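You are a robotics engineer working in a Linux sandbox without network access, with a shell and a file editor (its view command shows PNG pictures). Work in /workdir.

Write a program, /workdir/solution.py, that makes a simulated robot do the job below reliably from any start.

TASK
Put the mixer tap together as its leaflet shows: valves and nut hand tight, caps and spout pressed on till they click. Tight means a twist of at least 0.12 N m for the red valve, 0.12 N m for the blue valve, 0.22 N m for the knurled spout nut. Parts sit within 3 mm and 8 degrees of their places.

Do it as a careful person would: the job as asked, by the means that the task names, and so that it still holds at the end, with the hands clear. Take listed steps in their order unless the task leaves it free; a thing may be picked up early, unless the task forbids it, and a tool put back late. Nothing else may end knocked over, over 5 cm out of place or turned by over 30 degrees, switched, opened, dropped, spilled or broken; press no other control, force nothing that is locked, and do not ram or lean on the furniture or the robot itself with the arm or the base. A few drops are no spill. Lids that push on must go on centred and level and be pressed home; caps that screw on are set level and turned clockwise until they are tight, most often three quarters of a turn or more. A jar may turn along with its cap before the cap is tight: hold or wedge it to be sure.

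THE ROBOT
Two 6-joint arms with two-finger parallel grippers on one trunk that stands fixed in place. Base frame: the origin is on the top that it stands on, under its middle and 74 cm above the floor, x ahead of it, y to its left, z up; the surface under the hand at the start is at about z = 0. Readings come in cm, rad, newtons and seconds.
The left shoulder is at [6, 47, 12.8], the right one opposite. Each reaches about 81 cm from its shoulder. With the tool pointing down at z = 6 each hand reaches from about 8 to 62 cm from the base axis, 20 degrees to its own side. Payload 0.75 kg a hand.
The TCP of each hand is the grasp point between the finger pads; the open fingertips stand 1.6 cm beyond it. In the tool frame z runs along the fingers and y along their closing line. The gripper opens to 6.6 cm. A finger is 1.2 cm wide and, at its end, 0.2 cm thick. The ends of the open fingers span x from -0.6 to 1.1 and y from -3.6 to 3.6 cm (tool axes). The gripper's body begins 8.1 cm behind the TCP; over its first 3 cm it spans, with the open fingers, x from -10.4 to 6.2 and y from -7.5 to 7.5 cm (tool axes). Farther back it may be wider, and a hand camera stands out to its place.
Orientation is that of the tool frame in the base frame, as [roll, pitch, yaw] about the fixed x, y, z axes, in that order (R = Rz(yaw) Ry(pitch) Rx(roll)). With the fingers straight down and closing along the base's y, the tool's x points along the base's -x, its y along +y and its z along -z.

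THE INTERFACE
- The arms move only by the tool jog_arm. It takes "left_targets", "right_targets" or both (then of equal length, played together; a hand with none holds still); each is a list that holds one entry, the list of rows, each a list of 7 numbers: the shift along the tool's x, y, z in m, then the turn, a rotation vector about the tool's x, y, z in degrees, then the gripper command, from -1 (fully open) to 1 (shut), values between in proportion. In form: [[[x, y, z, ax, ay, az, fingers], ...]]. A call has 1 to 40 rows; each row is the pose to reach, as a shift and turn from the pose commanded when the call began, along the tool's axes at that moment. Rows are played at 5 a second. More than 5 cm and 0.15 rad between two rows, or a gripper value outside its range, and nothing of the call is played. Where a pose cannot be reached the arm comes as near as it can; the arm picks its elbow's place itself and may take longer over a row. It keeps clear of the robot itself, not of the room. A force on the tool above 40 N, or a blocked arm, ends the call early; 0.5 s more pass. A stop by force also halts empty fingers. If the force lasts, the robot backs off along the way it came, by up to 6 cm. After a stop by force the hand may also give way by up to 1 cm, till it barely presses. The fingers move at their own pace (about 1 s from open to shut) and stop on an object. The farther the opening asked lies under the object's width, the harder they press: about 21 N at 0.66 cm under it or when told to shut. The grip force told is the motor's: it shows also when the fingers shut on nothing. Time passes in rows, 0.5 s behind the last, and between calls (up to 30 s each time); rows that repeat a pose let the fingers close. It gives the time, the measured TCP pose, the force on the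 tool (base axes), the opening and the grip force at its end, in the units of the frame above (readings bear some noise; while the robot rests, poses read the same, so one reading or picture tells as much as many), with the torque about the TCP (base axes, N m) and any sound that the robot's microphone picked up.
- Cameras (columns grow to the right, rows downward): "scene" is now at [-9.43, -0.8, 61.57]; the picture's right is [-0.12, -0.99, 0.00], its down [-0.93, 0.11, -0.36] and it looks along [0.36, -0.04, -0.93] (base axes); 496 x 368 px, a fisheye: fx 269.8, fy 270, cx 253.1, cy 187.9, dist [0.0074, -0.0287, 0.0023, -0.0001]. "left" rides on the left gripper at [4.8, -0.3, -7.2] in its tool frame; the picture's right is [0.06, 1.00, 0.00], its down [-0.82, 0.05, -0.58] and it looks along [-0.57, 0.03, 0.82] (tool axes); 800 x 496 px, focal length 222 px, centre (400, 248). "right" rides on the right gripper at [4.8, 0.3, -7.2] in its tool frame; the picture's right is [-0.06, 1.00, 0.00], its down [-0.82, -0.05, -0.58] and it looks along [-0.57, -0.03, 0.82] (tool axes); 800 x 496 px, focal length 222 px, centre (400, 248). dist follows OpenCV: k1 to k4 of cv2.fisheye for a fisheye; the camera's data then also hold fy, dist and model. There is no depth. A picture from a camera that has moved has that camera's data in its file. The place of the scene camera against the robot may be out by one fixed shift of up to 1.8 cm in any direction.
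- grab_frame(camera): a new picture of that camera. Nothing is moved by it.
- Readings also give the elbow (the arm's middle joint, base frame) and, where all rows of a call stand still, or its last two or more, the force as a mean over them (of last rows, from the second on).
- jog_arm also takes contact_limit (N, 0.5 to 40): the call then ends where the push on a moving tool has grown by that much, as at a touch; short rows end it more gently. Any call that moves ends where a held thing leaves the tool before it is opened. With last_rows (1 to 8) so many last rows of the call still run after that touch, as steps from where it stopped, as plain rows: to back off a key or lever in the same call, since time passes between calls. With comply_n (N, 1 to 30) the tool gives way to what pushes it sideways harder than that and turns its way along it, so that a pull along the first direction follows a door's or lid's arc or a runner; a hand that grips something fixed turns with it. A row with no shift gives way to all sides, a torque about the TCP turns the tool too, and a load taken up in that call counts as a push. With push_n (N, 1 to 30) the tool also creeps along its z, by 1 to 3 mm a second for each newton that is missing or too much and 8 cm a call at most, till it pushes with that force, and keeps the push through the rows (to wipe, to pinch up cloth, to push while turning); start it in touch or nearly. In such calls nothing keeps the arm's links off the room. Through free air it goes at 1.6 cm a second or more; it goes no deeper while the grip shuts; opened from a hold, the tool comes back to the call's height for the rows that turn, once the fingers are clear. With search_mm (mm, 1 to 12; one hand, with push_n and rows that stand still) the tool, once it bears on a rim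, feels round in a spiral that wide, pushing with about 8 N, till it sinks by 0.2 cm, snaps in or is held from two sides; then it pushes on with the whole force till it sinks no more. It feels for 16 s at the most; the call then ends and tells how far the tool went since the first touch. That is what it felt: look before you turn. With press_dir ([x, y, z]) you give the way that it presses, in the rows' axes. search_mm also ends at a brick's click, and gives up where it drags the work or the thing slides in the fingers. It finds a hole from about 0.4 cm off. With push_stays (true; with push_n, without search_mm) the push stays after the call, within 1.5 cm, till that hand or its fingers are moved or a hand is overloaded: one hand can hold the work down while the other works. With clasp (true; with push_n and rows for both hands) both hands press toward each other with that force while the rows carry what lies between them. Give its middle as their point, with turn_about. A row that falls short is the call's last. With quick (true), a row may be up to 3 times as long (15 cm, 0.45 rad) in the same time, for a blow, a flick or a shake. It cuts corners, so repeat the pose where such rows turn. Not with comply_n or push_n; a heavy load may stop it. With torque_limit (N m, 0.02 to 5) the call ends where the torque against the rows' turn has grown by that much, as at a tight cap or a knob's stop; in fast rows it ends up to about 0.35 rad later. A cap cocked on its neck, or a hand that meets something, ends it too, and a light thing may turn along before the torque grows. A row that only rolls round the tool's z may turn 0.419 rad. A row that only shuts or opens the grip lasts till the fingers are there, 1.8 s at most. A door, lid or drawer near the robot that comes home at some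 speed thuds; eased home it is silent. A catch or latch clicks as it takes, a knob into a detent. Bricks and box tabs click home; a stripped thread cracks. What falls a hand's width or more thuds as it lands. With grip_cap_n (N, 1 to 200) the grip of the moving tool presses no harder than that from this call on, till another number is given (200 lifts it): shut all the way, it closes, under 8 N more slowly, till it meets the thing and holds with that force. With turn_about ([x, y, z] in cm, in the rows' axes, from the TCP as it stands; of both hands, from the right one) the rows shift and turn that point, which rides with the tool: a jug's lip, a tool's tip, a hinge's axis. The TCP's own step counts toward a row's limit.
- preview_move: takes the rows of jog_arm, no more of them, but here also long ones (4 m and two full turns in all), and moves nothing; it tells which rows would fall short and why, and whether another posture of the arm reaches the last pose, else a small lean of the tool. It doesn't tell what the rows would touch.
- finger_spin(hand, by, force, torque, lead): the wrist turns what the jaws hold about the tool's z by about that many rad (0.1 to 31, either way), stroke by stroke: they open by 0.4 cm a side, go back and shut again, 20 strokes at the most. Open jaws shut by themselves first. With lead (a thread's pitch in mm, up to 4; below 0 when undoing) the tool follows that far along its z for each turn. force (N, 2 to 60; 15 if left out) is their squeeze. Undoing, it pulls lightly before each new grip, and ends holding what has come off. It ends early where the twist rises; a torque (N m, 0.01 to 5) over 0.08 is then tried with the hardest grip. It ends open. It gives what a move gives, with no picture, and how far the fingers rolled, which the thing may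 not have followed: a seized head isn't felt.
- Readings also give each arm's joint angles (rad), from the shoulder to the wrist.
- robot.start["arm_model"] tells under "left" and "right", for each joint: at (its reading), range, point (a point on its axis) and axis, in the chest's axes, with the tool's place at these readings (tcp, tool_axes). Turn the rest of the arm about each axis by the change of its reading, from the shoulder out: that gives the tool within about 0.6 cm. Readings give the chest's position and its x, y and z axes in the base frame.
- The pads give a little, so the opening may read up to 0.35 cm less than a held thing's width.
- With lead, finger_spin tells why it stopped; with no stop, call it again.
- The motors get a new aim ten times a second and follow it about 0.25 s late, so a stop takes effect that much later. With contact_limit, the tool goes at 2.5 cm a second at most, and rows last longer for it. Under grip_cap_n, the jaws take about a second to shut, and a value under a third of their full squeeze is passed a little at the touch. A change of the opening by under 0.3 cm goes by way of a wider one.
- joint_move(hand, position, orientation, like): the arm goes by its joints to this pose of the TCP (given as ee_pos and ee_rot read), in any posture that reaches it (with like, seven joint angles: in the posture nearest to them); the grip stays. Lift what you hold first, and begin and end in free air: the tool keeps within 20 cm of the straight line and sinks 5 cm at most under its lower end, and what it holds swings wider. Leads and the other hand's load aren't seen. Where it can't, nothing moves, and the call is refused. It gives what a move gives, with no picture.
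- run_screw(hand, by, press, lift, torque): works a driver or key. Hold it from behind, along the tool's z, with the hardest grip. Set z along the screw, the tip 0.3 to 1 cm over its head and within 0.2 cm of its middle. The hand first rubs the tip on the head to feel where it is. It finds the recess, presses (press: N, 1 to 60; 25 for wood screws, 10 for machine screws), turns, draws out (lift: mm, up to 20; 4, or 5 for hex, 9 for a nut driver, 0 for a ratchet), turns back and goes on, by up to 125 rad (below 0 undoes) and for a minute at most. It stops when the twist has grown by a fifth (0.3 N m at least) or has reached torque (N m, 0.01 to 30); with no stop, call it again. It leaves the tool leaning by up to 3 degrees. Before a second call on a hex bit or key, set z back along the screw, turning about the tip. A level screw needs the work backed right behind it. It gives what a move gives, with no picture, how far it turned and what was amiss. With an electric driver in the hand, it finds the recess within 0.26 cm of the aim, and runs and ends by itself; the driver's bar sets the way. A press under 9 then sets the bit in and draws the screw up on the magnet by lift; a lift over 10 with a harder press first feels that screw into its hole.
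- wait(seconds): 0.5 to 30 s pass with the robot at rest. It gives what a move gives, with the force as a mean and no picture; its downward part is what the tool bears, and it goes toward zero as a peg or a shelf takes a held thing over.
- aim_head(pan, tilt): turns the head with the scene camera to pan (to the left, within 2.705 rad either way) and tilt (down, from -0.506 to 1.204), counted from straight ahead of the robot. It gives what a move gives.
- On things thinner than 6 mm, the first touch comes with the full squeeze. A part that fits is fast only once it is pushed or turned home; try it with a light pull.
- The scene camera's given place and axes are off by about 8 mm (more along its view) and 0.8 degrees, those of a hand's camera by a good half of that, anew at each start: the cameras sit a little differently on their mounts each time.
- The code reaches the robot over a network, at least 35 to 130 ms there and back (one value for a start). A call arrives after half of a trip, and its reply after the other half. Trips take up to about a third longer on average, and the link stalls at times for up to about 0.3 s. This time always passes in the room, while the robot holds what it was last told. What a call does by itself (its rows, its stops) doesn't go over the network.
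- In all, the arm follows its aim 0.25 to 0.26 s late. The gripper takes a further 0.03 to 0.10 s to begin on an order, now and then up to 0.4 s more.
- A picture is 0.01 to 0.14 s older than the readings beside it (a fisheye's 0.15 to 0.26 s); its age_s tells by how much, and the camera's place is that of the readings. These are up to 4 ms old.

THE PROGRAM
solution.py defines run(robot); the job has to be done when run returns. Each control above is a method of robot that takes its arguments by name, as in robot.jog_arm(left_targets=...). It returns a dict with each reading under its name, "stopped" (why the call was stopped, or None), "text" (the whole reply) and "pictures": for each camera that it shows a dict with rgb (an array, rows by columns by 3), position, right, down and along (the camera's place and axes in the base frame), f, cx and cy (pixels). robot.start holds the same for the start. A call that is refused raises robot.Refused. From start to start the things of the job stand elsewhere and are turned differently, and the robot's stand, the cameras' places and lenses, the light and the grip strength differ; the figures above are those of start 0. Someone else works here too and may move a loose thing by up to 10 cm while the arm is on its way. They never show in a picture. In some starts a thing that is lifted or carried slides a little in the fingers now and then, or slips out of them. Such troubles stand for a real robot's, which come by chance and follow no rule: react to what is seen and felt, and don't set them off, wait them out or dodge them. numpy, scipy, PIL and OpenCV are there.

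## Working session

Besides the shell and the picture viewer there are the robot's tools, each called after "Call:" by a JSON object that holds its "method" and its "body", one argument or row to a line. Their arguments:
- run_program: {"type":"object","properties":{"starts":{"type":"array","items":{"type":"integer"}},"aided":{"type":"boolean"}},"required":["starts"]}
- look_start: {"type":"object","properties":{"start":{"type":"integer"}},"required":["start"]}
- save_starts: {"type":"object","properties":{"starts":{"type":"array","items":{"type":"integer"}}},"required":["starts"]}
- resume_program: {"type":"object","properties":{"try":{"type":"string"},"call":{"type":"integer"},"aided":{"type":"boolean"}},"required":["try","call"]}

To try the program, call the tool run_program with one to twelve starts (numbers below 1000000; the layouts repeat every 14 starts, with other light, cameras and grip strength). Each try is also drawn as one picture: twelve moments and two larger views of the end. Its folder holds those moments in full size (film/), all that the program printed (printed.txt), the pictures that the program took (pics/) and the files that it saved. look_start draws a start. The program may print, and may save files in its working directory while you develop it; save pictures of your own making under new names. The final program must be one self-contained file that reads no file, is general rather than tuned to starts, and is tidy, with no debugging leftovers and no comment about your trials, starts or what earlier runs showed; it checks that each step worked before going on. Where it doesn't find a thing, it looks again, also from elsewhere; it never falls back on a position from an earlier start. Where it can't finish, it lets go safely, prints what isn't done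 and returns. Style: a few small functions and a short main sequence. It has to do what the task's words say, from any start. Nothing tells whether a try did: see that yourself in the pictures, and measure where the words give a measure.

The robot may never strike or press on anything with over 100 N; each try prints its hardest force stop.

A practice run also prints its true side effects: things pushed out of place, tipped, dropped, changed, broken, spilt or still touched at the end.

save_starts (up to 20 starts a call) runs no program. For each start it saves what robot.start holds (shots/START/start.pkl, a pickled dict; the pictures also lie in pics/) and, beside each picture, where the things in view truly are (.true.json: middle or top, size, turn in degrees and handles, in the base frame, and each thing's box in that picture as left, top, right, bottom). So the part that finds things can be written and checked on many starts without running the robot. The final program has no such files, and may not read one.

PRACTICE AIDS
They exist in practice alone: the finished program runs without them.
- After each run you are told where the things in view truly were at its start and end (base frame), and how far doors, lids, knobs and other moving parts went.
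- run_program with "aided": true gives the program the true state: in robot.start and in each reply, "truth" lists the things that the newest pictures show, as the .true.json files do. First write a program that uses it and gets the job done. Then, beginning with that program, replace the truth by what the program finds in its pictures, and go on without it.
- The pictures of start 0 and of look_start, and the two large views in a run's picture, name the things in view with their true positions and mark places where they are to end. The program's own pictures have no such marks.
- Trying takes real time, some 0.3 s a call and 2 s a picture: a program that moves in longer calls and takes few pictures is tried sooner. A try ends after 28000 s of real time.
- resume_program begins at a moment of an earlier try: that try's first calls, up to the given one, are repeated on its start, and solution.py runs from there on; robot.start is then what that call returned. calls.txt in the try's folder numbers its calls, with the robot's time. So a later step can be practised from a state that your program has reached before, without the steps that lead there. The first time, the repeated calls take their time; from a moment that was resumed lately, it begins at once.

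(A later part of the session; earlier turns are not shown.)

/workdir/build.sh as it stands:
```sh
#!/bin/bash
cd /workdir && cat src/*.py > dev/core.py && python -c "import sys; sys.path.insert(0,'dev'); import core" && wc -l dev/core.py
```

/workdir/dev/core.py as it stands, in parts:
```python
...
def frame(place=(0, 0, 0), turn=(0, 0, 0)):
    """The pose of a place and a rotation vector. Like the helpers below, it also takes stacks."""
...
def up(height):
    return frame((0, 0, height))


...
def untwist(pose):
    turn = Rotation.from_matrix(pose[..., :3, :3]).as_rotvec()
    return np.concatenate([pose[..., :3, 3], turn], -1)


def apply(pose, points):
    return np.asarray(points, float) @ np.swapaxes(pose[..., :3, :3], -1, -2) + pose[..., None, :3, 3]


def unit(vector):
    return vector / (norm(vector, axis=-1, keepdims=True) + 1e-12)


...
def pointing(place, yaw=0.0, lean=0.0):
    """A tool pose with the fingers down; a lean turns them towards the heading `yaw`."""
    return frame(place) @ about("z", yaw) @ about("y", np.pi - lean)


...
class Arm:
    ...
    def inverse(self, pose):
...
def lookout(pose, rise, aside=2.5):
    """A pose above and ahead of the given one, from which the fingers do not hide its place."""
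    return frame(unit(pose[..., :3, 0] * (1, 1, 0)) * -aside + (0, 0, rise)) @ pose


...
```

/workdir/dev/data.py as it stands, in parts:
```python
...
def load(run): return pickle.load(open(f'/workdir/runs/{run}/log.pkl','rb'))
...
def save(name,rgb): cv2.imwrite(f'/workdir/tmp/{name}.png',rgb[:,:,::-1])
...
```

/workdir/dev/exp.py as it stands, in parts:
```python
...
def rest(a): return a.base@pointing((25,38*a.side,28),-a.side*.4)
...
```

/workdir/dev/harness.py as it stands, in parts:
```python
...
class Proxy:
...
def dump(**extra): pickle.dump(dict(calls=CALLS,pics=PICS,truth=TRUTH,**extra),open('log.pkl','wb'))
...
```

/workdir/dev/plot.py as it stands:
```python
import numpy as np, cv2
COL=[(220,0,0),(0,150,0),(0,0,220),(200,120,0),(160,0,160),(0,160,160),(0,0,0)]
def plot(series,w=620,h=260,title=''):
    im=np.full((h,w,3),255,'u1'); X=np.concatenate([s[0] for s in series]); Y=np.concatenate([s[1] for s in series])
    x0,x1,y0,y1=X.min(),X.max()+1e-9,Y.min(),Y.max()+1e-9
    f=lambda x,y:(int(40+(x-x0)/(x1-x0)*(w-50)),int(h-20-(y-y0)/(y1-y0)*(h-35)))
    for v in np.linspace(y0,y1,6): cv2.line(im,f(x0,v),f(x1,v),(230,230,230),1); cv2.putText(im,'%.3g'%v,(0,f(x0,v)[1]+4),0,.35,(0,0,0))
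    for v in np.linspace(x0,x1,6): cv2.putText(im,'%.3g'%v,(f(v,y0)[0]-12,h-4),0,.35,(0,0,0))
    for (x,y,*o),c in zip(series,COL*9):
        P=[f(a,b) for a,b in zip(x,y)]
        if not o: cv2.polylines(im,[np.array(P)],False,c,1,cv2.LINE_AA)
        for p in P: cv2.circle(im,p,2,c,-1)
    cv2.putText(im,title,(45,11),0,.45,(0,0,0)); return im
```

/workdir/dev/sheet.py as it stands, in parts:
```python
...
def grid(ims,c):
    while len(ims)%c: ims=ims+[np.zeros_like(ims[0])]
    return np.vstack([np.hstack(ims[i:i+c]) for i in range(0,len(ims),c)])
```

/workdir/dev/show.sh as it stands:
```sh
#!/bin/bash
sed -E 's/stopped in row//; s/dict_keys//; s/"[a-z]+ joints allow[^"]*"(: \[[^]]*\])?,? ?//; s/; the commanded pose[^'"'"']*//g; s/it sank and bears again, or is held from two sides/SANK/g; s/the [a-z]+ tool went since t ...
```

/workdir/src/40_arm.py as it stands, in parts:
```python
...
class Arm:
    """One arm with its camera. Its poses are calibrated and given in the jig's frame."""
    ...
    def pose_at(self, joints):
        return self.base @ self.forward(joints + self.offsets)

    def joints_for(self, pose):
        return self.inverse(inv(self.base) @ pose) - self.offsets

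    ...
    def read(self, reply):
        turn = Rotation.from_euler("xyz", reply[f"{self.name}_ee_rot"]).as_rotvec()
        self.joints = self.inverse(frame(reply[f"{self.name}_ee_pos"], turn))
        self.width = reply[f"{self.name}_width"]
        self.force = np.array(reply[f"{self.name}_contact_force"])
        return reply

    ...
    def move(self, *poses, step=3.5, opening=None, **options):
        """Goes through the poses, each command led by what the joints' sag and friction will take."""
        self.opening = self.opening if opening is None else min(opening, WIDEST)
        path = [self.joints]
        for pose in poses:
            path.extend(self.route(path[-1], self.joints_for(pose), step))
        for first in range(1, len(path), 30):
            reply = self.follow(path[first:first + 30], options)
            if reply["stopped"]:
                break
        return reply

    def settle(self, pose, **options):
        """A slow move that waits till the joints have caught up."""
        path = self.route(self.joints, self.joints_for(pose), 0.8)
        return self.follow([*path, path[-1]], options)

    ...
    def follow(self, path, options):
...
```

```bash
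cd /workdir && dev/show.sh 011_start4 | grep -E "land|search|after|deep" | cut -c1-210 | head -60
```

```text
59 87s cover plate 0: land True [-0.21 -0.14 5.10] [-5.90 -6.20 -4.30] TRUE [-0.23 -0.1 ] foot 4.9 tilt 2 yaw -91.0
61 96s cover plate 0: search {'stopped': ' 2 : SANK', 'went': [0.0, 0.04, -0.29]} [-0.06 0.01 2.26] [3.30 4.70 5.90] TRUE [-0.03  0.1 ] foot 2.5 tilt 0 yaw -90.0
63 97s cover plate 0: deep STOP [-0.06 0.01 2.26] [1.00 1.30 4.20] TRUE [-0.03  0.1 ] foot 2.5 tilt 0 yaw -90.0
66 99s cover plate 0: after TRUE [-0.03  0.1 ] foot 2.5 tilt 0 yaw -90.0
85 122s valve seat -9: land True [0.01 0.01 6.37] [-4.10 -5.30 -2.00] TRUE [-0.03 -9.  ] foot 6.4 tilt 1 yaw -1.0
87 140s valve seat -9: search {'went': [-0.21, -0.19, -0.42]} [-0.09 -0.02 5.90] [8.60 5.30 13.30] TRUE [-0.23 -9.1 ] foot 6.0 tilt 1 yaw 1.0
90 143s valve seat -9: after TRUE [-0.13 -9.  ] foot 3.6 tilt 0 yaw 1.0
108 172s valve seat 9: land True [0.08 0.09 7.05] [-3.00 -4.60 -1.70] TRUE [-0.03  9.2 ] foot 7.1 tilt 1 yaw 46.0
110 186s valve seat 9: search {'stopped': ' 2 : SANK', 'went': [-0.3, -0.57, -0.44]} [-0.01 -0.09 5.88] [4.80 6.20 6.00] TRUE [-0.03  9.  ] foot 6.0 tilt 5 yaw 48.0
113 188s valve seat 9: after TRUE [-0.13  9.  ] foot 3.6 tilt 0 yaw 50.0
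133 224s flow limiter 0: land True [-0.08 0.01 6.12] [-5.60 6.70 -1.90] TRUE [-0.13  0.1 ] foot 6.1 tilt 1 yaw 54.0
135 243s flow limiter 0: search {'went': [-0.11, 0.59, -0.11]} [-0.07 0.44 5.35] [-0.80 5.90 13.70] TRUE [-0.23  0.  ] foot 5.4 tilt 8 yaw 55.0
138 245s flow limiter 0: after TRUE [-0.13  0.  ] foot 3.6 tilt 0 yaw 57.0
174 301s seal ring -9: land True [-0.03 0.04 5.95] [-2.40 -1.30 -4.30] TRUE [-0.13 -9.  ] foot 6.2 tilt 1 yaw -108.0
176 303s seal ring -9: deep ([]) [-0.02 0.03 6.04] [-1.20 -0.10 1.80] TRUE [-0.13 -9.  ] foot 6.2 tilt 1 yaw -108.0
179 305s seal ring -9: after TRUE [-0.13 -9.  ] foot 6.1 tilt 0 yaw -108.0
199 333s seal ring 0: land True [-0.12 0.04 7.59] [-4.10 6.50 -1.60] TRUE [-0.23  0.1 ] foot 8.1 tilt 0 yaw -75.0
201 336s seal ring 0: deep ([]) [-0.27 -0.01 6.49] [0.60 -2.50 1.90] TRUE [-0.33  0.  ] foot 6.9 tilt 1 yaw -75.0
203 337s seal ring 0: deep STOP [-0.32 0.07 6.39] [-4.90 6.30 -0.60] TRUE [-0.43  0.1 ] foot 6.8 tilt 1 yaw -75.0
206 339s seal ring 0: after TRUE [-0.83  0.1 ] foot 5.4 tilt 21 yaw -72.0
225 362s seal ring 9: land True [0.12 -0.13 6.92] [-4.00 6.00 -1.40] TRUE [0.07 8.9 ] foot 7.2 tilt 1 yaw -75.0
227 365s seal ring 9: deep STOP [-0.05 -0.03 6.60] [-6.20 7.00 -1.60] TRUE [-0.03  9.  ] foot 6.9 tilt 1 yaw -75.0
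229 367s seal ring 9: deep STOP [-0.06 -0.06 6.28] [0.10 1.50 -0.30] TRUE [-0.03  8.9 ] foot 6.5 tilt 1 yaw -75.0
232 370s seal ring 9: after TRUE [-0.13  9.  ] foot 6.1 tilt 0 yaw -75.0
252 402s red valve 9: land True [0.04 -0.00 7.08] [-2.60 -5.00 -3.10] TRUE [-0.23  8.8 ] foot 7.4 tilt 2 yaw -149.0
254 409s red valve 9: search {'stopped': ' 2 : SANK', 'went': [-0.12, -0.11, -0.73]} [0.10 0.23 5.30] [3.30 4.60 7.70] TRUE [-0.13  9.  ] foot 5.6 tilt 0 yaw -149.0
256 410s red valve 9: deep STOP [0.08 0.19 5.30] [-4.60 -6.20 -2.20] TRUE [-0.13  9.  ] foot 5.6 tilt 0 yaw -149.0
258 412s red valve 9: deep STOP [0.09 0.20 5.40] [-4.70 -7.50 -3.20] TRUE [-0.13  9.  ] foot 5.8 tilt 0 yaw -149.0
261 415s red valve 9: after TRUE [-0.13  9.  ] foot 5.6 tilt 0 yaw -149.0
276 602s red valve spin: after TRUE [-0.13  9.  ] foot 5.3 tilt 0 yaw -5.0
296 636s blue valve -9: land True [-0.13 -0.16 6.06] [-4.30 -5.40 -2.80] TRUE [-0.33 -9.2 ] foot 6.5 tilt 0 yaw 75.0
298 654s blue valve -9: search {'went': [0.0, -0.01, -0.01]} [0.02 0.11 5.22] [12.30 4.90 8.40] TRUE [-0.13 -9.  ] foot 5.6 tilt 0 yaw 73.0
300 655s blue valve -9: deep STOP [0.02 0.09 5.23] [-2.50 -3.20 1.40] TRUE [-0.13 -9.  ] foot 5.6 tilt 0 yaw 73.0
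302 656s blue valve -9: deep STOP [0.02 0.09 5.23] [-1.30 -2.30 0.50] TRUE [-0.13 -9.  ] foot 5.6 tilt 0 yaw 73.0
305 659s blue valve -9: after TRUE [-0.13 -9.  ] foot 5.6 tilt 0 yaw 73.0
317 794s blue valve spin: after TRUE [-0.13 -9.  ] foot 5.5 tilt 0 yaw 107.0
336 819s spout nut 0: land True [0.41 0.15 6.57] [0.30 0.70 0.20] TRUE [0.27 0.  ] foot 6.9 tilt 1 yaw -90.0
338 830s spout nut 0: search {'stopped': ' 2 : SANK', 'went': [-0.16, 0.17, -0.49]} [0.26 0.40 5.73] [2.70 4.90 6.50] TRUE [0.17 0.3 ] foot 5.6 tilt 12 yaw -90.0
340 831s spout nut 0: deep STOP [0.19 0.35 5.73] [-3.80 -6.20 -2.70] TRUE [0.07 0.2 ] foot 5.6 tilt 12 yaw -90.0
342 833s spout nut 0: deep STOP [0.21 0.35 5.75] [-5.90 -7.40 -2.30] TRUE [0.07 0.2 ] foot 5.7 tilt 12 yaw -90.0
345 835s spout nut 0: after TRUE [12.47 14.7 ] foot -0.5 tilt 90 yaw 129.0
355 862s spout nut spin: after TRUE [16.57  9.7 ] foot -0.2 tilt 90 yaw -51.0
372 884s valve shroud -9: land True [0.11 0.12 7.62] [3.20 3.00 4.40] TRUE [11.97  3.4 ] foot -0.5 tilt 90 yaw 6.0
374 902s valve shroud -9: search {'went': [0.22, 0.21, -0.41]} [0.42 0.40 7.18] [0.10 1.30 15.10] TRUE [11.97  3.4 ] foot -0.5 tilt 90 yaw 6.0
376 903s valve shroud -9: deep STOP [1.20 1.22 6.90] [10.60 10.10 -5.80] TRUE [11.97  3.4 ] foot -0.5 tilt 90 yaw 6.0
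378 904s valve shroud -9: deep STOP [1.23 1.23 6.90] [0.50 1.10 -0.40] TRUE [11.97  3.4 ] foot -0.5 tilt 90 yaw 6.0
381 907s valve shroud -9: after TRUE [11.97  3.4 ] foot -0.5 tilt 90 yaw 6.0
401 936s valve shroud 9: land True [-0.03 0.20 4.63] [1.30 -0.20 0.10] TRUE [2.47 7.4 ] foot 7.7 tilt 29 yaw 91.0
403 937s valve shroud 9: deep STOP [-0.00 0.21 4.64] [-2.40 4.70 -3.20] TRUE [2.47 7.4 ] foot 7.7 tilt 30 yaw 91.0
405 939s valve shroud 9: deep STOP [0.06 0.10 4.48] [0.80 -0.90 -1.00] TRUE [2.57 7.3 ] foot 7.6 tilt 30 yaw 91.0
408 941s valve shroud 9: after TRUE [9.67 3.5 ] foot -0.4 tilt 90 yaw -4.0
443 992s cross handle -9: land True [-0.01 -0.11 11.65] [-5.50 -5.50 -2.90] TRUE [-0.13 -9.2 ] foot 11.9 tilt 0 yaw -90.0
445 1012s cross handle -9: search {'went': [-0.09, -0.06, 0.01]} [-0.02 0.01 8.32] [8.10 3.50 10.90] TRUE [-0.13 -9.  ] foot 8.5 tilt 1 yaw -90.0
447 1014s cross handle -9: deep STOP [-0.04 -0.01 8.33] [-1.50 -2.80 1.10] TRUE [-0.13 -9.  ] foot 8.5 tilt 1 yaw -90.0
450 1016s cross handle -9: after TRUE [-0.13 -9.  ] foot 8.6 tilt 0 yaw -90.0
470 1045s cross handle 9: land True [-0.17 0.01 12.26] [-5.40 7.00 -4.20] TRUE [-0.23  8.9 ] foot 11.5 tilt 17 yaw 178.0
472 1063s cross handle 9: search {'stopped': ' 2 : SANK', 'went': [-1.99, -0.76, -3.56]} [-2.10 -0.74 8.15] [-1.20 0.80 3.60] TRUE [-2.23  8.1 ] foot 7.3 tilt 18 yaw 178.0
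474 1064s cross handle 9: deep STOP [-2.13 -0.70 8.21] [-4.80 4.50 -2.60] TRUE [-2.23  8.2 ] foot 7.3 tilt 18 yaw 178.0
477 1066s cross handle 9: after TRUE [-0.13 -9.  ] foot 8.6 tilt 0 yaw -90.0
498 1105s red index cap 9: land True [-0.08 -0.02 12.12] [-5.30 -11.00 -4.50] TRUE [-0.13  9.1 ] foot 12.7 tilt 0 yaw -135.0
```

```bash
cd /workdir && cat > dev/t.py <<'EOF'
from off import *
L=load('012_start4'); D=L['D']
c=np.array([d[2] for d in D])*1000; q=np.array([d[3] for d in D])*1000; tags=[d[0] for d in D]; t=np.array([d[1] for d in D])
R=[x['r'] for x in L['calls']][-len(D):]; pos=np.array([r['left_ee_pos'] for r in R])
np.set_printoptions(precision=1)
i0=tags.index('j1 big'); i1=tags.index('j3 big')
for i in range(i0-1,i1): print(tags[i].ljust(7),'%.1f'%t[i],(c[i]-c[i0-1])[:3],q[i]-c[i],(pos[i]-pos[i0-1])*10)
EOF
cd dev && python t.py
```

```text
w       39.3 [0. 0. 0.] [-3.8 39.5 12.8  3.  -6.2  5.7] [0. 0. 0.]
j1 big  40.7 [  0. -48.   0.] [-2.7 67.9  7.9  0.7  1.4  3.9] [-0.3  0.2 11.8]
w       41.8 [  0. -48.   0.] [-2.2 67.4  5.5  0.7  2.3  4.4] [-0.3 -0.2 12.8]
j1 big  43.2 [ 0. 24.  0.] [-2.2 18.7 14.9  3.  -8.4  4.3] [-0.7 -0.5 -2.3]
w       44.3 [ 0. 24.  0.] [-2.4 25.4 14.5  3.1 -7.7  4.1] [-0.7 -0.3 -5.7]
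w       45.4 [ 0. 24.  0.] [-2.3 25.8 14.1  3.1 -7.7  4.2] [-0.7 -0.4 -5.8]
w       48.0 [ 0. 24.  0.] [-1.9 26.3 13.9  3.1 -8.   4.6] [-0.8 -0.6 -6. ]
j1 +    48.8 [ 0. 27.  0.] [-1.8 23.  14.7  3.1 -8.5  4.7] [-0.9 -0.6 -6.1]
w       49.9 [ 0. 27.  0.] [-2.  24.2 13.5  3.1 -6.6  4.5] [-0.9 -0.4 -6.4]
j1 +    50.6 [ 0. 30.  0.] [-1.6 25.5 10.3  0.9 -3.6  3. ] [-0.7 -0.3 -7.7]
w       51.7 [ 0. 30.  0.] [-1.6 26.5  8.9  0.9 -2.2  3. ] [-0.7 -0.3 -7.8]
j1 -    52.9 [ 0. 24.  0.] [-1.3 33.3  9.5  1.1 -1.6  3.2] [-1.  -0.2 -8.4]
j1 -    54.1 [ 0. 18.  0.] [-1.7 39.1  6.2  5.1 -0.1  2.7] [-1.2 -0.9 -7.3]
j1 -    55.3 [ 0. 12.  0.] [-1.6 46.   2.   5.1  7.2  2.8] [-1.6 -0.5 -6.5]
j1 -    56.5 [0. 6. 0.] [-1.6 50.7  3.6  5.1  4.9  2.8] [-1.5 -0.6 -6.3]
j1 -    57.7 [ 0. -0.  0.] [-1.8 56.7  3.   5.1  4.5  2.6] [-1.3 -0.7 -6.1]
j1 -    58.9 [ 0. -6.  0.] [-1.5 63.6 -0.4  5.1  6.9  3. ] [-1.3 -1.  -5.6]
j1 -    60.1 [  0. -12.   0.] [-1.6 67.2  1.5  1.1  3.5  2.9] [-0.4 -0.7 -4.9]
j1 -    61.3 [  0. -18.   0.] [-1.  63.5  5.6  1.9 -0.9  3.5] [-0.7 -1.1 -1. ]
j1 -    62.5 [  0. -24.   0.] [-1.7 68.6  4.9  3.   0.7  2.8] [-0.7 -0.9 -0.3]
j1 -    63.7 [  0. -30.   0.] [-1.3 68.   5.1  3.   1.1  3.2] [-0.9 -1.   3.1]
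w       64.8 [  0. -30.   0.] [-1.3 67.7  4.4  3.   1.1  3.2] [-0.8 -1.1  3.5]
j1 big  65.8 [ 0. -0.  0.] [-1.7 37.8  3.1  3.   2.2  2.8] [-0.6 -1.   3.8]
w       66.9 [ 0. -0.  0.] [-1.6 37.4  3.5  3.   3.3  2.8] [-0.8 -0.8  3.9]
j2 big  68.3 [  0.  -0. -32.] [-1.2 38.4  4.   2.8  3.7  3.3] [ 3.  -6.  12.9]
w       69.3 [  0.  -0. -32.] [-1.2 39.1  1.8  2.8  5.2  3.3] [ 3.1 -6.1 13.2]
j2 big  70.7 [ 0. -0. 16.] [-1.2 35.6  6.5  1.1 -4.8  3.4] [-2.2  1.2 -0.8]
w       71.8 [ 0. -0. 16.] [-1.4 35.8  6.7  1.1 -4.3  3.2] [-2.2  1.4 -1. ]
w       72.9 [ 0. -0. 16.] [-1.2 35.5  7.5  1.1 -4.8  3.3] [-2.3  1.4 -1.1]
w       75.5 [ 0. -0. 16.] [-1.1 35.3  8.5  1.1 -5.7  3.5] [-2.4  1.4 -1.3]
j2 +    76.3 [ 0. -0. 18.] [-1.4 37.2  8.3  0.9 -3.3  3.2] [-2.8  2.2 -2.8]
w       77.4 [ 0. -0. 18.] [-1.3 36.6  9.7  0.9 -4.1  3.3] [-2.9  2.3 -2.9]
j2 +    78.2 [ 0. -0. 20.] [-1.3 37.8  5.6  0.9 -1.2  3.3] [-3.   2.4 -2.9]
w       79.3 [ 0. -0. 20.] [-1.3 37.8  5.6  0.9 -1.2  3.3] [-3.   2.4 -2.9]
j2 -    80.5 [ 0. -0. 16.] [-0.9 37.1  5.1  0.9  4.   3.7] [-3.2  2.3 -1.2]
j2 -    81.7 [ 0. -0. 12.] [-1.3 38.9  6.3  5.1  3.   3.1] [-3.2  1.3 -1.3]
j2 -    82.9 [ 0. -0.  8.] [-1.2 36.5 10.9  3.1 -0.2  3.3] [-2.6  1.1 -0.2]
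j2 -    84.0 [ 0. -0.  4.] [-1.1 37.4 12.2  3.1  1.5  3.4] [-2.5  0.9  0.1]
j2 -    85.2 [ 0. -0.  0.] [-0.8 37.9 14.7  3.  -4.4  3.7] [-1.7 -0.4  0.3]
j2 -    86.5 [ 0. -0. -4.] [-0.7 38.2 17.4  3.  -3.5  3.8] [-1.7 -0.5  0.5]
j2 -    87.7 [ 0. -0. -8.] [-0.8 39.1  4.1  3.   3.9  3.7] [-0.3 -2.2  5.2]
j2 -    88.8 [  0.  -0. -12.] [-0.8 40.4  1.5  3.   6.2  3.7] [ 0.3 -2.9  6.5]
j2 -    90.0 [  0.  -0. -16.] [-0.2 40.   6.   4.9  4.2  4.2] [-0.1 -3.6  6.6]
j2 -    91.2 [  0.  -0. -20.] [-0.5 40.1 -1.4  4.9  6.5  4. ] [ 1.2 -5.  10. ]
w       92.3 [  0.  -0. -20.] [-0.2 40.2 -1.9  4.9  6.9  4.2] [ 1.1 -5.1 10.1]
j2 big  93.3 [ 0. -0.  0.] [ -0.2  39.  -10.3   1.9   3.4   4.4] [ 0.5 -3.4  7.2]
w       94.4 [ 0. -0.  0.] [  0.3  40.3 -11.2   0.8   5.1   3.9] [ 0.4 -3.3  6.8]
```

```bash
cd /workdir && python - <<'EOF'
import re
s=open('src/40_arm.py').read()
s=s.replace('''        for first in range(1, len(path), 30):
            reply = self.follow(path[first:first + 30], options)''','''        for first in range(1, len(path), 24):
            reply = self.follow(path[first:first + 24], options)''')
open('src/40_arm.py','w').write(s)
EOF
./build.sh && cat > solution.py <<'EOF'
import sys; sys.path.insert(0,'/workdir/dev')
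from aid import *
def steer(a,pose,point,idx):
    E=np.eye(6)[idx]
    def m(c):
        r=a.pose_at(a.joints+c@E); e=(apply(r,[point])-apply(pose,[point]))[0]
        return np.r_[e,10*untwist(r@inv(pose))[5]][:len(idx)]
    return least_squares(m,np.zeros(len(idx)),method='lm').x@E
def run(robot):
    robot=Proxy(robot); arms=[Arm(robot,h) for h in ('left','right')]; D=[]; rng=np.random.default_rng(START)
    try:
        for a in arms: a.base=frame(-JIGAT); a.move(rest(a))
        a=arms[START%2]; pt=np.array([.27,0,2.8]); a.opening=2
        for n in range(18):
            v='ABC'[n%3]; P=pointing((0,rng.choice([0,9*a.side]),rng.uniform(14,16)),-a.side*rng.uniform(0,1.8))
            a.move(up(3)@frame((*rng.normal(size=2)*2,0))@P,lookout(P,2))
            goal=a.joints_for(P); rad_=unit((P[:3,3]-apply(a.base,[a.shoulder])[0])*(1,1,0)); B=np.array([rad_,np.cross((0,0,1),rad_),(0,0,1)])
            down=np.eye(6)[1]/norm((inv(a.base)@P)[:2,3]-a.shoulder[:2])
            def rec(s):
                c=steer(a,P,pt,[0,1,2]); h=c[1]*np.eye(6)[1]
                z=(apply(a.pose,[pt])-apply(P,[pt]))[0][2]; e=B@(apply(a.pose_at(a.joints+z*down),[pt])-apply(P,[pt]))[0]
                D.append((n,v,s,S['t'],e[0],e[1],z)); return norm(e[:2])
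            a.settle(a.pose_at(goal-1.6*down)); rec('s1'); a.settle(a.pose_at(goal-.6*down)); e=rec('s2')
            idx=[1,3,4,5] if v=='A' else [0,1,4]
            def descend(beyond):
                ch=steer(a,P,pt,idx)*np.eye(6)[1]+beyond*down
                a.follow([*np.linspace(a.joints,a.joints+ch,4)[1:],a.joints+ch,a.joints+ch],{})
            if v in 'AB':
                for i in range(5):
                    if e<.035: break
                    ch=steer(a,P,pt,idx)*(1,0,0,1,1,1); a.follow([a.joints+ch]*3,{}); e=rec(f't{i}')
                descend(.25); rec('down')
            else:
                for i in range(3):
                    ch=steer(a,P,pt,idx); lat=ch*(1,0,0,1,1,1)
                    if i: a.follow([a.joints+ch-.6*down]*3,{}); rec(f'up{i}')
                    else: a.follow([a.joints+lat]*2,{})
                    descend(.25); rec(f'down{i}')
    except Exception as e: print(traceback.format_exc()[-500:])
    finally: dump(D=D)
EOF
```

```text
878 dev/core.py
```

Call:
{"method": "run_program", "body": {
  "starts": [4,13,2,7]
}}

```text
start 4: the program ran to its end; ended at 232 s after 162 calls; force stops 1, the hardest at 40 N; side effects: none; picture: runs/013_start4/film.png
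truly, at the start (base frame, cm): cover plate middle [24.7, 1.0, 0.7], turned -78.0 degrees; valve seat middle [33.3, -20.4, 0.7], turned -112.0 degrees; seal ring middle [47.4, 27.2, 1.7], turned -80.0 degrees; valve seat middle [47.1, -16.9, 0.7], turned -34.0 degrees; seal ring middle [46.9, 21.5, 1.7], turned -86.0 degrees; flow limiter middle [41.7, 23.7, 0.7], turned -55.0 degrees; seal ring middle [46.8, 15.8, 1.7], turned -99.0 degrees; valve shroud middle [15.3, -2.8, 2.5], turned 67.0 degrees; cross handle middle [33.5, 27.2, 1.0], turned 77.0 degrees; valve shroud middle [33.2, 18.7, 2.5], turned 91.0 degrees; cross handle middle [21.0, 19.7, 1.0], turned -98.0 degrees; red valve middle [44.6, -41.2, 3.3], turned 161.0 degrees; red index cap middle [54.3, -34.8, 0.6], turned -46.0 degrees; blue valve middle [33.9, -36.4, 3.3], turned 9.0 degrees; blue index cap middle [14.9, -35.9, 0.6], turned 38.0 degrees; knurled spout nut middle [12.1, -11.8, 1.6], turned -54.0 degrees
truly, at the end (base frame, cm): cover plate middle [24.7, 1.0, 0.7], turned -78.0 degrees; valve seat middle [33.3, -20.4, 0.7], turned -112.0 degrees; seal ring middle [47.4, 27.2, 1.7], turned -80.0 degrees; valve seat middle [47.1, -16.9, 0.7], turned -34.0 degrees; seal ring middle [46.9, 21.5, 1.7], turned -86.0 degrees; flow limiter middle [41.7, 23.7, 0.7], turned -55.0 degrees; seal ring middle [46.8, 15.8, 1.7], turned -99.0 degrees; valve shroud middle [15.3, -2.8, 2.5], turned 67.0 degrees; cross handle middle [33.5, 27.2, 1.0], turned 77.0 degrees; valve shroud middle [33.2, 18.7, 2.5], turned 91.0 degrees; cross handle middle [21.0, 19.7, 1.0], turned -98.0 degrees; red valve middle [44.6, -41.2, 3.3], turned 161.0 degrees; red index cap middle [54.3, -34.8, 0.6], turned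 -46.0 degrees; blue valve middle [33.9, -36.4, 3.3], turned 9.0 degrees; blue index cap middle [14.9, -35.9, 0.6], turned 38.0 degrees; knurled spout nut middle [12.1, -11.8, 1.6], turned -54.0 degrees

start 13: the program ran to its end; ended at 220 s after 142 calls; force stops 0; side effects: none; picture: runs/013_start13/film.png
truly, at the start (base frame, cm): cover plate middle [14.5, -6.0, 0.7], turned 66.0 degrees; valve seat middle [50.5, 6.3, 0.7], turned -34.0 degrees; seal ring middle [46.9, 26.6, 1.7], turned -89.0 degrees; valve seat middle [30.4, -14.5, 0.7], turned 68.0 degrees; seal ring middle [47.2, 19.7, 1.7], turned -92.0 degrees; flow limiter middle [39.8, 17.2, 0.7], turned 89.0 degrees; seal ring middle [47.3, 14.2, 1.7], turned -93.0 degrees; valve shroud middle [31.6, 21.2, 2.5], turned 13.0 degrees; cross handle middle [20.7, 22.9, 1.0], turned -144.0 degrees; valve shroud middle [27.9, 2.1, 2.5], turned 23.0 degrees; cross handle middle [16.9, 12.3, 1.0], turned 106.0 degrees; red valve middle [21.3, -29.2, 3.3], turned 166.0 degrees; red index cap middle [18.5, -20.9, 0.6], turned -98.0 degrees; blue valve middle [36.1, -36.6, 3.3], turned 28.0 degrees; blue index cap middle [16.3, -36.1, 0.6], turned 172.0 degrees; knurled spout nut middle [9.1, -30.8, 1.6], turned 64.0 degrees
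truly, at the end (base frame, cm): cover plate middle [14.5, -6.0, 0.7], turned 66.0 degrees; valve seat middle [50.5, 6.3, 0.7], turned -34.0 degrees; seal ring middle [46.9, 26.6, 1.7], turned -89.0 degrees; valve seat middle [30.4, -14.5, 0.7], turned 68.0 degrees; flow limiter middle [39.8, 17.2, 0.7], turned 89.0 degrees; seal ring middle [47.3, 14.2, 1.7], turned -93.0 degrees; valve shroud middle [31.6, 21.2, 2.5], turned 13.0 degrees; cross handle middle [20.7, 22.9, 1.0], turned -144.0 degrees; valve shroud middle [27.9, 2.1, 2.5], turned 23.0 degrees; cross handle middle [16.9, 12.3, 1.0], turned 106.0 degrees; red valve middle [21.3, -29.2, 3.3], turned 166.0 degrees; red index cap middle [18.5, -20.9, 0.6], turned -98.0 degrees; blue valve middle [36.1, -36.6, 3.3], turned 28.0 degrees; blue index cap middle [16.3, -36.1, 0.6], turned 172.0 degrees; knurled spout nut middle [9.1, -30.8, 1.6], turned 64.0 degrees; swan neck spout middle [47.9, -26.5, 9.1], turned 90.0 degrees

start 2: the program ran to its end; ended at 220 s after 151 calls; force stops 0; side effects: none; picture: runs/013_start2/film.png
truly, at the start (base frame, cm): cover plate middle [7.4, -13.3, 0.7], turned 6.0 degrees; valve seat middle [44.8, -23.9, 0.7], turned 150.0 degrees; seal ring middle [42.2, 22.2, 1.7], turned -90.0 degrees; valve seat middle [42.6, -12.9, 0.7], turned 20.0 degrees; seal ring middle [42.2, 14.9, 1.7], turned -89.0 degrees; flow limiter middle [17.1, 3.4, 0.7], turned -96.0 degrees; seal ring middle [42.2, 9.8, 1.7], turned -90.0 degrees; valve shroud middle [24.3, -5.8, 2.5], turned 177.0 degrees; cross handle middle [31.6, 15.9, 1.0], turned 94.0 degrees; valve shroud middle [13.0, 12.2, 2.5], turned -175.0 degrees; cross handle middle [21.2, 15.9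, 1.0], turned 39.0 degrees; red valve middle [21.4, -44.6, 3.3], turned -148.0 degrees; red index cap middle [15.4, -22.1, 0.6], turned -174.0 degrees; blue valve middle [43.6, -19.0, 3.3], turned 41.0 degrees; blue index cap middle [18.3, -46.0, 0.6], turned 57.0 degrees; knurled spout nut middle [4.0, -29.9, 1.6], turned 123.0 degrees
truly, at the end (base frame, cm): cover plate middle [7.4, -13.3, 0.7], turned 6.0 degrees; valve seat middle [44.8, -23.9, 0.7], turned 150.0 degrees; seal ring middle [42.2, 22.2, 1.7], turned -90.0 degrees; valve seat middle [42.6, -12.9, 0.7], turned 20.0 degrees; seal ring middle [42.2, 14.9, 1.7], turned -89.0 degrees; flow limiter middle [17.1, 3.4, 0.7], turned -96.0 degrees; seal ring middle [42.2, 9.8, 1.7], turned -90.0 degrees; valve shroud middle [24.3, -5.8, 2.5], turned 177.0 degrees; cross handle middle [31.6, 15.9, 1.0], turned 94.0 degrees; valve shroud middle [13.0, 12.2, 2.5], turned -175.0 degrees; cross handle middle [21.2, 15.9, 1.0], turned 39.0 degrees; red valve middle [21.4, -44.6, 3.3], turned -148.0 degrees; red index cap middle [15.4, -22.1, 0.6], turned -174.0 degrees; blue valve middle [43.6, -19.0, 3.3], turned 41.0 degrees; blue index cap middle [18.3, -46.0, 0.6], turned 57.0 degrees; knurled spout nut middle [4.0, -29.9, 1.6], turned 123.0 degrees

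start 7: the program ran to its end; ended at 211 s after 147 calls; force stops 0; side effects: none; picture: runs/013_start7/film.png
truly, at the start (base frame, cm): cover plate middle [14.9, -14.1, 0.7], turned 120.0 degrees; valve seat middle [42.5, -24.4, 0.7], turned -47.0 degrees; valve seat middle [42.9, -6.7, 0.7], turned -170.0 degrees; seal ring middle [42.2, 16.0, 1.7], turned -90.0 degrees; flow limiter middle [49.1, -4.9, 0.7], turned 25.0 degrees; seal ring middle [41.8, 10.0, 1.7], turned -86.0 degrees; valve shroud middle [9.0, 6.2, 2.5], turned 121.0 degrees; cross handle middle [19.5, 3.1, 1.0], turned -4.0 degrees; valve shroud middle [33.7, 22.9, 2.5], turned -138.0 degrees; cross handle middle [50.1, 28.3, 1.0], turned 118.0 degrees; red valve middle [12.5, -31.3, 3.3], turned 108.0 degrees; red index cap middle [30.0, -37.9, 0.6], turned -18.0 degrees; blue valve middle [18.5, -27.3, 3.3], turned 10.0 degrees; blue index cap middle [7.4, -31.8, 0.6], turned -160.0 degrees; knurled spout nut middle [48.5, -41.8, 1.6], turned 8.0 degrees; swan neck spout middle [42.9, -31.5, 9.1], turned 90.0 degrees
truly, at the end (base frame, cm): cover plate middle [14.9, -14.1, 0.7], turned 120.0 degrees; valve seat middle [42.5, -24.4, 0.7], turned -47.0 degrees; valve seat middle [42.9, -6.7, 0.7], turned -170.0 degrees; seal ring middle [42.2, 16.0, 1.7], turned -90.0 degrees; flow limiter middle [49.1, -4.9, 0.7], turned 25.0 degrees; seal ring middle [41.8, 10.0, 1.7], turned -86.0 degrees; valve shroud middle [9.0, 6.2, 2.5], turned 121.0 degrees; cross handle middle [19.5, 3.1, 1.0], turned -4.0 degrees; valve shroud middle [33.7, 22.9, 2.5], turned -138.0 degrees; cross handle middle [50.1, 28.3, 1.0], turned 118.0 degrees; red valve middle [12.5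, -31.3, 3.3], turned 108.0 degrees; red index cap middle [30.0, -37.9, 0.6], turned -18.0 degrees; blue valve middle [18.5, -27.3, 3.3], turned 10.0 degrees; blue index cap middle [7.4, -31.8, 0.6], turned -160.0 degrees; knurled spout nut middle [48.5, -41.8, 1.6], turned 8.0 degrees; swan neck spout middle [42.9, -31.5, 9.1], turned 90.0 degrees
```

```bash
cd /workdir && cat > dev/t.py <<'EOF'
from off import *
import collections
R=collections.defaultdict(list)
for k in (4,13,2,7):
    L=load(f'013_start{k}'); D=L['D']
    for c in L['calls']:
        if c['r'].get('stopped'): print(k,c['n'],c['r']['stopped'][:150],c['r']['left_ee_pos'],c['r']['right_ee_pos'])
    for n,v,s,t,r,tg,z in D: R[v if s[0]!='s' else '-',s].append((r,tg,z))
for k in sorted(R):
    X=np.array(R[k])*10; e=np.hypot(X[:,0],X[:,1]); print(k,len(X),'mean',X.mean(0),'sd',X.std(0),'lat50/90/max',np.percentile(e,[50,90,100]))
EOF
cd dev && python t.py
```

```text
4 81 stopped in row 2 (left hand): the force on the tool passed its limit at 40 N (the readings are from after the stop); the commanded pose is now the mea [37.08, -2.34, 9.7] [24.78, -38.04, 28.03]
4 90 stopped in row 3 (left hand): the arm was blocked; the commanded pose is now the measured one [37.5, -3.0, 9.36] [24.78, -38.05, 28.03]
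4 123 stopped in row 3 (left hand): the arm was blocked; the commanded pose is now the measured one [37.89, -3.6, 12.78] [24.77, -38.05, 28.04]
4 127 stopped in row 13 (left hand): the arm was blocked; the commanded pose is now the measured one [35.08, -1.94, 15.03] [24.77, -38.05, 28.04]
('-', 's1') 72 mean [-12.7    0.13   9.4 ] sd [20.9   2.15 12.61] lat50/90/max [ 2.14 51.13 58.33]
('-', 's2') 72 mean [-12.22   0.25   1.4 ] sd [20.45  1.03 13.27] lat50/90/max [ 1.78 51.32 57.4 ]
('A', 'down') 24 mean [-0.02  0.09 -0.46] sd [1.93 0.94 6.06] lat50/90/max [1.37 3.83 4.9 ]
('A', 't0') 22 mean [-1.2  -0.36  2.43] sd [ 5.34  1.13 10.79] lat50/90/max [ 1.3   3.07 24.97]
('A', 't1') 22 mean [0.22 0.11 1.4 ] sd [ 1.59  0.6  10.53] lat50/90/max [0.69 2.29 4.67]
('A', 't2') 22 mean [-0.58  0.25  1.65] sd [ 1.53  0.72 10.4 ] lat50/90/max [0.98 2.88 4.79]
('A', 't3') 21 mean [ 0.07 -0.17 -1.58] sd [ 2.11  0.65 15.86] lat50/90/max [1.21 2.27 7.8 ]
('A', 't4') 21 mean [-0.2  -0.1  -0.91] sd [ 1.39  0.64 14.89] lat50/90/max [1.02 2.5  3.23]
('B', 'down') 24 mean [ 0.35  0.3  -2.97] sd [2.25 0.88 7.81] lat50/90/max [1.67 3.47 7.05]
('B', 't0') 20 mean [ 0.55 -0.17  3.47] sd [1.17 0.95 9.61] lat50/90/max [1.37 2.24 3.28]
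('B', 't1') 17 mean [-0.86 -0.23  4.16] sd [ 1.16  0.52 12.6 ] lat50/90/max [1.   2.61 3.33]
('B', 't2') 15 mean [ 0.79 -0.16  4.06] sd [1.2  0.48 9.63] lat50/90/max [1.08 1.96 3.67]
('B', 't3') 13 mean [-0.84 -0.16  3.82] sd [ 1.47  0.53 15.53] lat50/90/max [1.09 2.68 3.9 ]
('B', 't4') 13 mean [0.52 0.13 2.34] sd [ 1.32  0.6  18.51] lat50/90/max [1.08 2.27 3.14]
('C', 'down0') 24 mean [ 0.86 -0.06 -2.2 ] sd [ 1.85  1.13 13.3 ] lat50/90/max [1.58 3.83 5.1 ]
('C', 'down1') 24 mean [-1.08 -0.07 -3.32] sd [ 3.75  1.06 11.72] lat50/90/max [ 1.56  3.62 16.74]
('C', 'down2') 24 mean [ 0.45 -0.05 -3.53] sd [1.85 1.32 5.54] lat50/90/max [1.47 3.63 5.69]
('C', 'up1') 24 mean [-1.06 -0.31  3.85] sd [ 2.15  0.74 10.66] lat50/90/max [1.49 3.82 7.  ]
('C', 'up2') 24 mean [ 0.31 -0.    6.07] sd [1.54 0.84 4.99] lat50/90/max [1.09 3.18 3.6 ]
```

```bash
cd /workdir && cat > dev/t.py <<'EOF'
from off import *
import collections
R=collections.defaultdict(list)
for k in (4,13,2,7):
    L=load(f'013_start{k}'); D=L['D']; bad={n for n,v,s,t,r,tg,z in D if s=='s1' and abs(r)>.7}
    for n,v,s,t,r,tg,z in D:
        if n not in bad: R[v if s[0]!='s' else '-',s].append((r,tg,z))
    for n in range(18):
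        if n not in bad and n%3<2 and k in (2,13): print(k,'AB'[n%3],' '.join('%s(%.1f %.1f %.1f)'%(s,r*10,tg*10,z*10) for m,v,s,t,r,tg,z in D if m==n))
for k in sorted(R):
    X=np.array(R[k])*10; e=np.hypot(X[:,0],X[:,1]); print(k,len(X),'mean',X.mean(0),'sd',X.std(0),'lat50/90/max',np.percentile(e,[50,90,100]))
EOF
cd dev && python t.py
```

```text
13 A s1(3.0 1.3 1.2) s2(-0.1 0.6 5.4) t0(-0.2 -0.6 5.6) t1(-0.6 1.3 5.8) t2(-0.8 -0.7 6.0) t3(-0.2 -0.6 5.9) t4(-0.2 -0.3 5.9) down(-0.1 1.1 0.4)
13 B s1(0.0 0.0 12.3) s2(0.7 1.1 6.8) t0(0.6 -2.0 6.6) t1(0.1 -0.1 6.9) down(0.7 0.3 -0.2)
13 A s1(2.7 2.6 14.1) s2(-1.6 0.2 5.9) t0(-1.7 -0.0 5.5) t1(1.8 -0.4 4.2) t2(-1.8 0.8 4.1) t3(1.5 -0.7 3.7) t4(-0.4 -0.3 3.7) down(-1.9 0.0 -4.5)
13 B s1(-0.6 1.0 14.4) s2(0.4 -1.3 8.6) t0(-1.6 -0.4 6.7) t1(-1.0 0.3 3.8) t2(1.9 0.1 3.6) t3(-2.6 0.4 3.8) t4(3.1 0.0 3.5) down(3.4 0.1 -4.5)
13 A s1(-2.1 -0.8 13.6) s2(-0.6 1.2 7.0) t0(-0.6 1.2 6.2) t1(0.4 -0.5 5.7) t2(-2.3 1.9 3.3) t3(1.0 -1.0 2.5) t4(-1.0 -0.1 2.5) down(-1.2 0.5 -2.7)
13 B s1(0.6 -2.1 17.0) s2(-0.4 3.3 9.9) t0(1.2 -0.9 8.9) t1(0.6 0.4 8.7) t2(-0.1 -0.7 7.9) t3(-0.8 0.0 7.7) t4(0.8 0.1 8.6) down(2.0 0.7 -8.6)
13 A s1(0.4 -0.8 12.8) s2(-0.1 1.0 7.9) t0(0.4 0.3 7.8) t1(-1.5 0.3 7.8) t2(-0.2 0.7 8.1) t3(0.4 0.5 8.3) t4(0.8 -0.7 8.3) down(0.7 -1.0 -1.5)
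13 B s1(2.0 -0.3 14.8) s2(0.0 0.6 6.3) t0(-0.0 -0.2 4.2) down(-0.0 -0.7 -1.8)
13 A s1(-1.5 0.2 12.2) s2(0.2 -0.1 11.7) down(0.6 0.5 -4.6)
13 B s1(-0.1 -2.4 11.9) s2(0.2 0.2 5.5) down(0.2 2.6 -2.2)
13 A s1(-2.3 -2.0 14.3) s2(2.7 1.2 9.4) t0(-1.1 -0.4 9.5) t1(-0.4 1.4 9.6) t2(1.6 0.0 9.6) t3(0.3 -1.2 9.7) t4(-1.2 -0.3 9.6) down(-0.9 0.1 0.0)
13 B s1(-0.2 3.5 12.0) s2(0.1 -0.1 7.3) down(1.3 -0.7 -3.4)
2 A s1(1.2 -1.3 11.7) s2(-1.6 0.4 5.3) t0(0.1 -0.7 5.5) t1(-0.0 -0.4 5.7) t2(-0.6 1.5 2.9) t3(0.9 -1.0 5.5) t4(0.1 0.9 5.5) down(-1.0 1.6 0.7)
2 A s1(-4.3 4.9 30.3) s2(-1.3 -0.8 7.3) t0(-1.2 -1.5 5.0) t1(2.2 -0.7 2.0) t2(-2.6 0.6 0.5) t3(1.3 -0.7 0.5) t4(-0.9 -0.0 0.4) down(-1.1 1.1 -5.7)
2 A s1(3.6 0.1 16.6) s2(-1.5 0.4 4.4) t0(-1.0 0.2 4.0) t1(0.0 0.7 3.5) t2(0.0 0.7 3.2) t3(1.0 -0.5 3.1) t4(0.4 0.1 2.3) down(-1.0 1.0 -1.4)
2 B s1(3.8 0.3 20.2) s2(-3.5 0.4 4.2) t0(0.8 0.1 -0.0) t1(-2.2 -0.2 1.3) t2(1.7 0.6 1.2) t3(-2.4 -1.3 0.2) t4(1.9 0.8 1.1) down(2.8 1.1 -3.2)
2 A s1(2.8 0.2 16.8) s2(-0.2 -0.2 5.7) down(-1.1 -0.3 -4.4)
2 B s1(2.1 -0.0 13.0) s2(-1.4 -1.5 4.8) t0(-1.6 1.4 4.8) t1(-0.5 -1.3 6.6) t2(0.2 0.4 8.2) t3(0.4 -0.1 8.7) t4(0.7 -0.4 9.0) down(-1.2 -0.8 -5.7)
('-', 's1') 51 mean [ 0.04 -0.   14.33] sd [1.97 1.38 5.73] lat50/90/max [1.5  3.78 6.5 ]
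('-', 's2') 51 mean [0.03 0.34 7.07] sd [1.56 1.1  2.76] lat50/90/max [1.36 3.35 5.21]
('A', 'down') 19 mean [-0.43  0.23 -2.59] sd [1.11 0.8  1.69] lat50/90/max [1.15 1.93 3.09]
('A', 't0') 17 mean [-0.15 -0.28  6.39] sd [1.01 0.63 2.86] lat50/90/max [1.03 1.86 2.12]
('A', 't1') 17 mean [0.17 0.18 6.06] sd [0.92 0.64 3.35] lat50/90/max [0.69 1.67 2.31]
('A', 't2') 17 mean [-0.52  0.27  5.52] sd [1.   0.79 3.62] lat50/90/max [0.81 2.28 3.  ]
('A', 't3') 16 mean [ 0.52 -0.22  5.48] sd [0.7  0.67 3.56] lat50/90/max [0.87 1.53 2.27]
('A', 't4') 16 mean [-0.37 -0.05  5.24] sd [0.73 0.55 3.6 ] lat50/90/max [0.76 1.24 2.4 ]
('B', 'down') 17 mean [ 0.36  0.3  -3.43] sd [1.41 0.99 1.72] lat50/90/max [1.47 2.74 3.38]
('B', 't0') 13 mean [ 0.04 -0.13  6.21] sd [0.91 0.91 3.58] lat50/90/max [1.23 2.03 2.13]
('B', 't1') 12 mean [-0.39 -0.32  6.15] sd [0.81 0.49 3.42] lat50/90/max [0.82 1.42 2.17]
('B', 't2') 10 mean [ 0.47 -0.02  6.15] sd [0.9  0.42 3.72] lat50/90/max [0.79 1.82 1.88]
('B', 't3') 8 mean [-0.39 -0.24  6.21] sd [1.31 0.48 3.48] lat50/90/max [0.69 2.67 2.68]
('B', 't4') 8 mean [0.59 0.08 6.38] sd [1.28 0.5  3.38] lat50/90/max [0.83 2.39 3.14]
('C', 'down0') 15 mean [ 0.18  0.08 -2.38] sd [1.58 1.21 0.67] lat50/90/max [1.65 2.76 3.98]
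('C', 'down1') 15 mean [ 0.28 -0.19 -0.39] sd [0.95 1.11 1.36] lat50/90/max [1.42 2.28 2.54]
('C', 'down2') 15 mean [ 0.02  0.05 -1.47] sd [0.94 1.35 1.58] lat50/90/max [1.42 2.07 3.64]
('C', 'up1') 15 mean [-0.03 -0.34  3.28] sd [0.95 0.84 1.49] lat50/90/max [0.87 2.13 2.58]
('C', 'up2') 15 mean [-0.29 -0.04  4.43] sd [0.7  0.88 1.98] lat50/90/max [0.88 1.6  2.68]
```

```bash
cd /workdir && cat > dev/t.py <<'EOF'
from off import *
from plot import plot
def mk(h):
    a=C.Arm.__new__(C.Arm); a.name=h; a.side=1 if h=='left' else -1; a.shoulder=np.array([6,47*a.side,12.8]); return a
def hist(run,h):
    L=load(run); a=mk(h); rd=lambda r:C.frame(r[h+'_ee_pos'],C.Rotation.from_euler('xyz',r[h+'_ee_rot']).as_rotvec())
    T=rd(L['calls'][0]['r']); out=[]
    for c in L['calls'][1:]:
        rows=c['kw'].get(h+'_targets')
        if rows is None: continue
        r=np.array(rows[0][-1]); T=T@C.frame(r[:3]*100,np.radians(r[3:6]))
        if c['r']['stopped']: T=rd(c['r'])
        out.append((a.inverse(T),a.inverse(rd(c['r'])),np.array(c['r'][h+'_joint angles'])[[0,1,3,4,5,6]],len(rows[0]),T,rd(c['r'])))
    return [np.array(x) for x in zip(*out)]
if __name__=='__main__':
  ims=[]
  for k,h in ((13,'right'),(2,'left')):
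    c,q,raw,n,Tc,Tq=hist(f'013_start{k}',h); dc=np.diff(c,axis=0)*1000; dq=np.diff(raw,axis=0)*1000; e=(raw-c)[1:]*1000
    small=(abs(dc).max(1)<70)&(q[1:,2]>.45)
    for j in range(6): ims.append(plot([(dc[small,j],dq[small,j],1)],330,260,f'{k} j{j} dq vs dcmd'))
    for j in range(6): ims.append(plot([(dq[small,j],e[small,j],1)],330,260,f'{k} j{j} q-cmd vs dq'))
    print(np.corrcoef(e[small].T)); print('ik-raw sd',((q-raw)[1:][small]*1000).std(0))
  save('a',grid(ims,6))
EOF
cd dev && python t.py
```

```text
[[ 1.   -0.21  0.33 -0.12 -0.2   0.5 ]
 [-0.21  1.   -0.58 -0.08  0.36 -0.31]
 [ 0.33 -0.58  1.    0.09 -0.7   0.51]
 [-0.12 -0.08  0.09  1.   -0.04  0.05]
 [-0.2   0.36 -0.7  -0.04  1.   -0.3 ]
 [ 0.5  -0.31  0.51  0.05 -0.3   1.  ]]
ik-raw sd [0.67 1.06 1.71 0.86 1.43 0.84]
[[ 1.   -0.99  0.97  0.98 -0.99  0.71]
 [-0.99  1.   -0.97 -0.99  0.99 -0.69]
 [ 0.97 -0.97  1.    0.94 -0.99  0.54]
 [ 0.98 -0.99  0.94  1.   -0.98  0.72]
 [-0.99  0.99 -0.99 -0.98  1.   -0.65]
 [ 0.71 -0.69  0.54  0.72 -0.65  1.  ]]
ik-raw sd [0.64 1.08 1.92 0.77 1.42 0.84]
```

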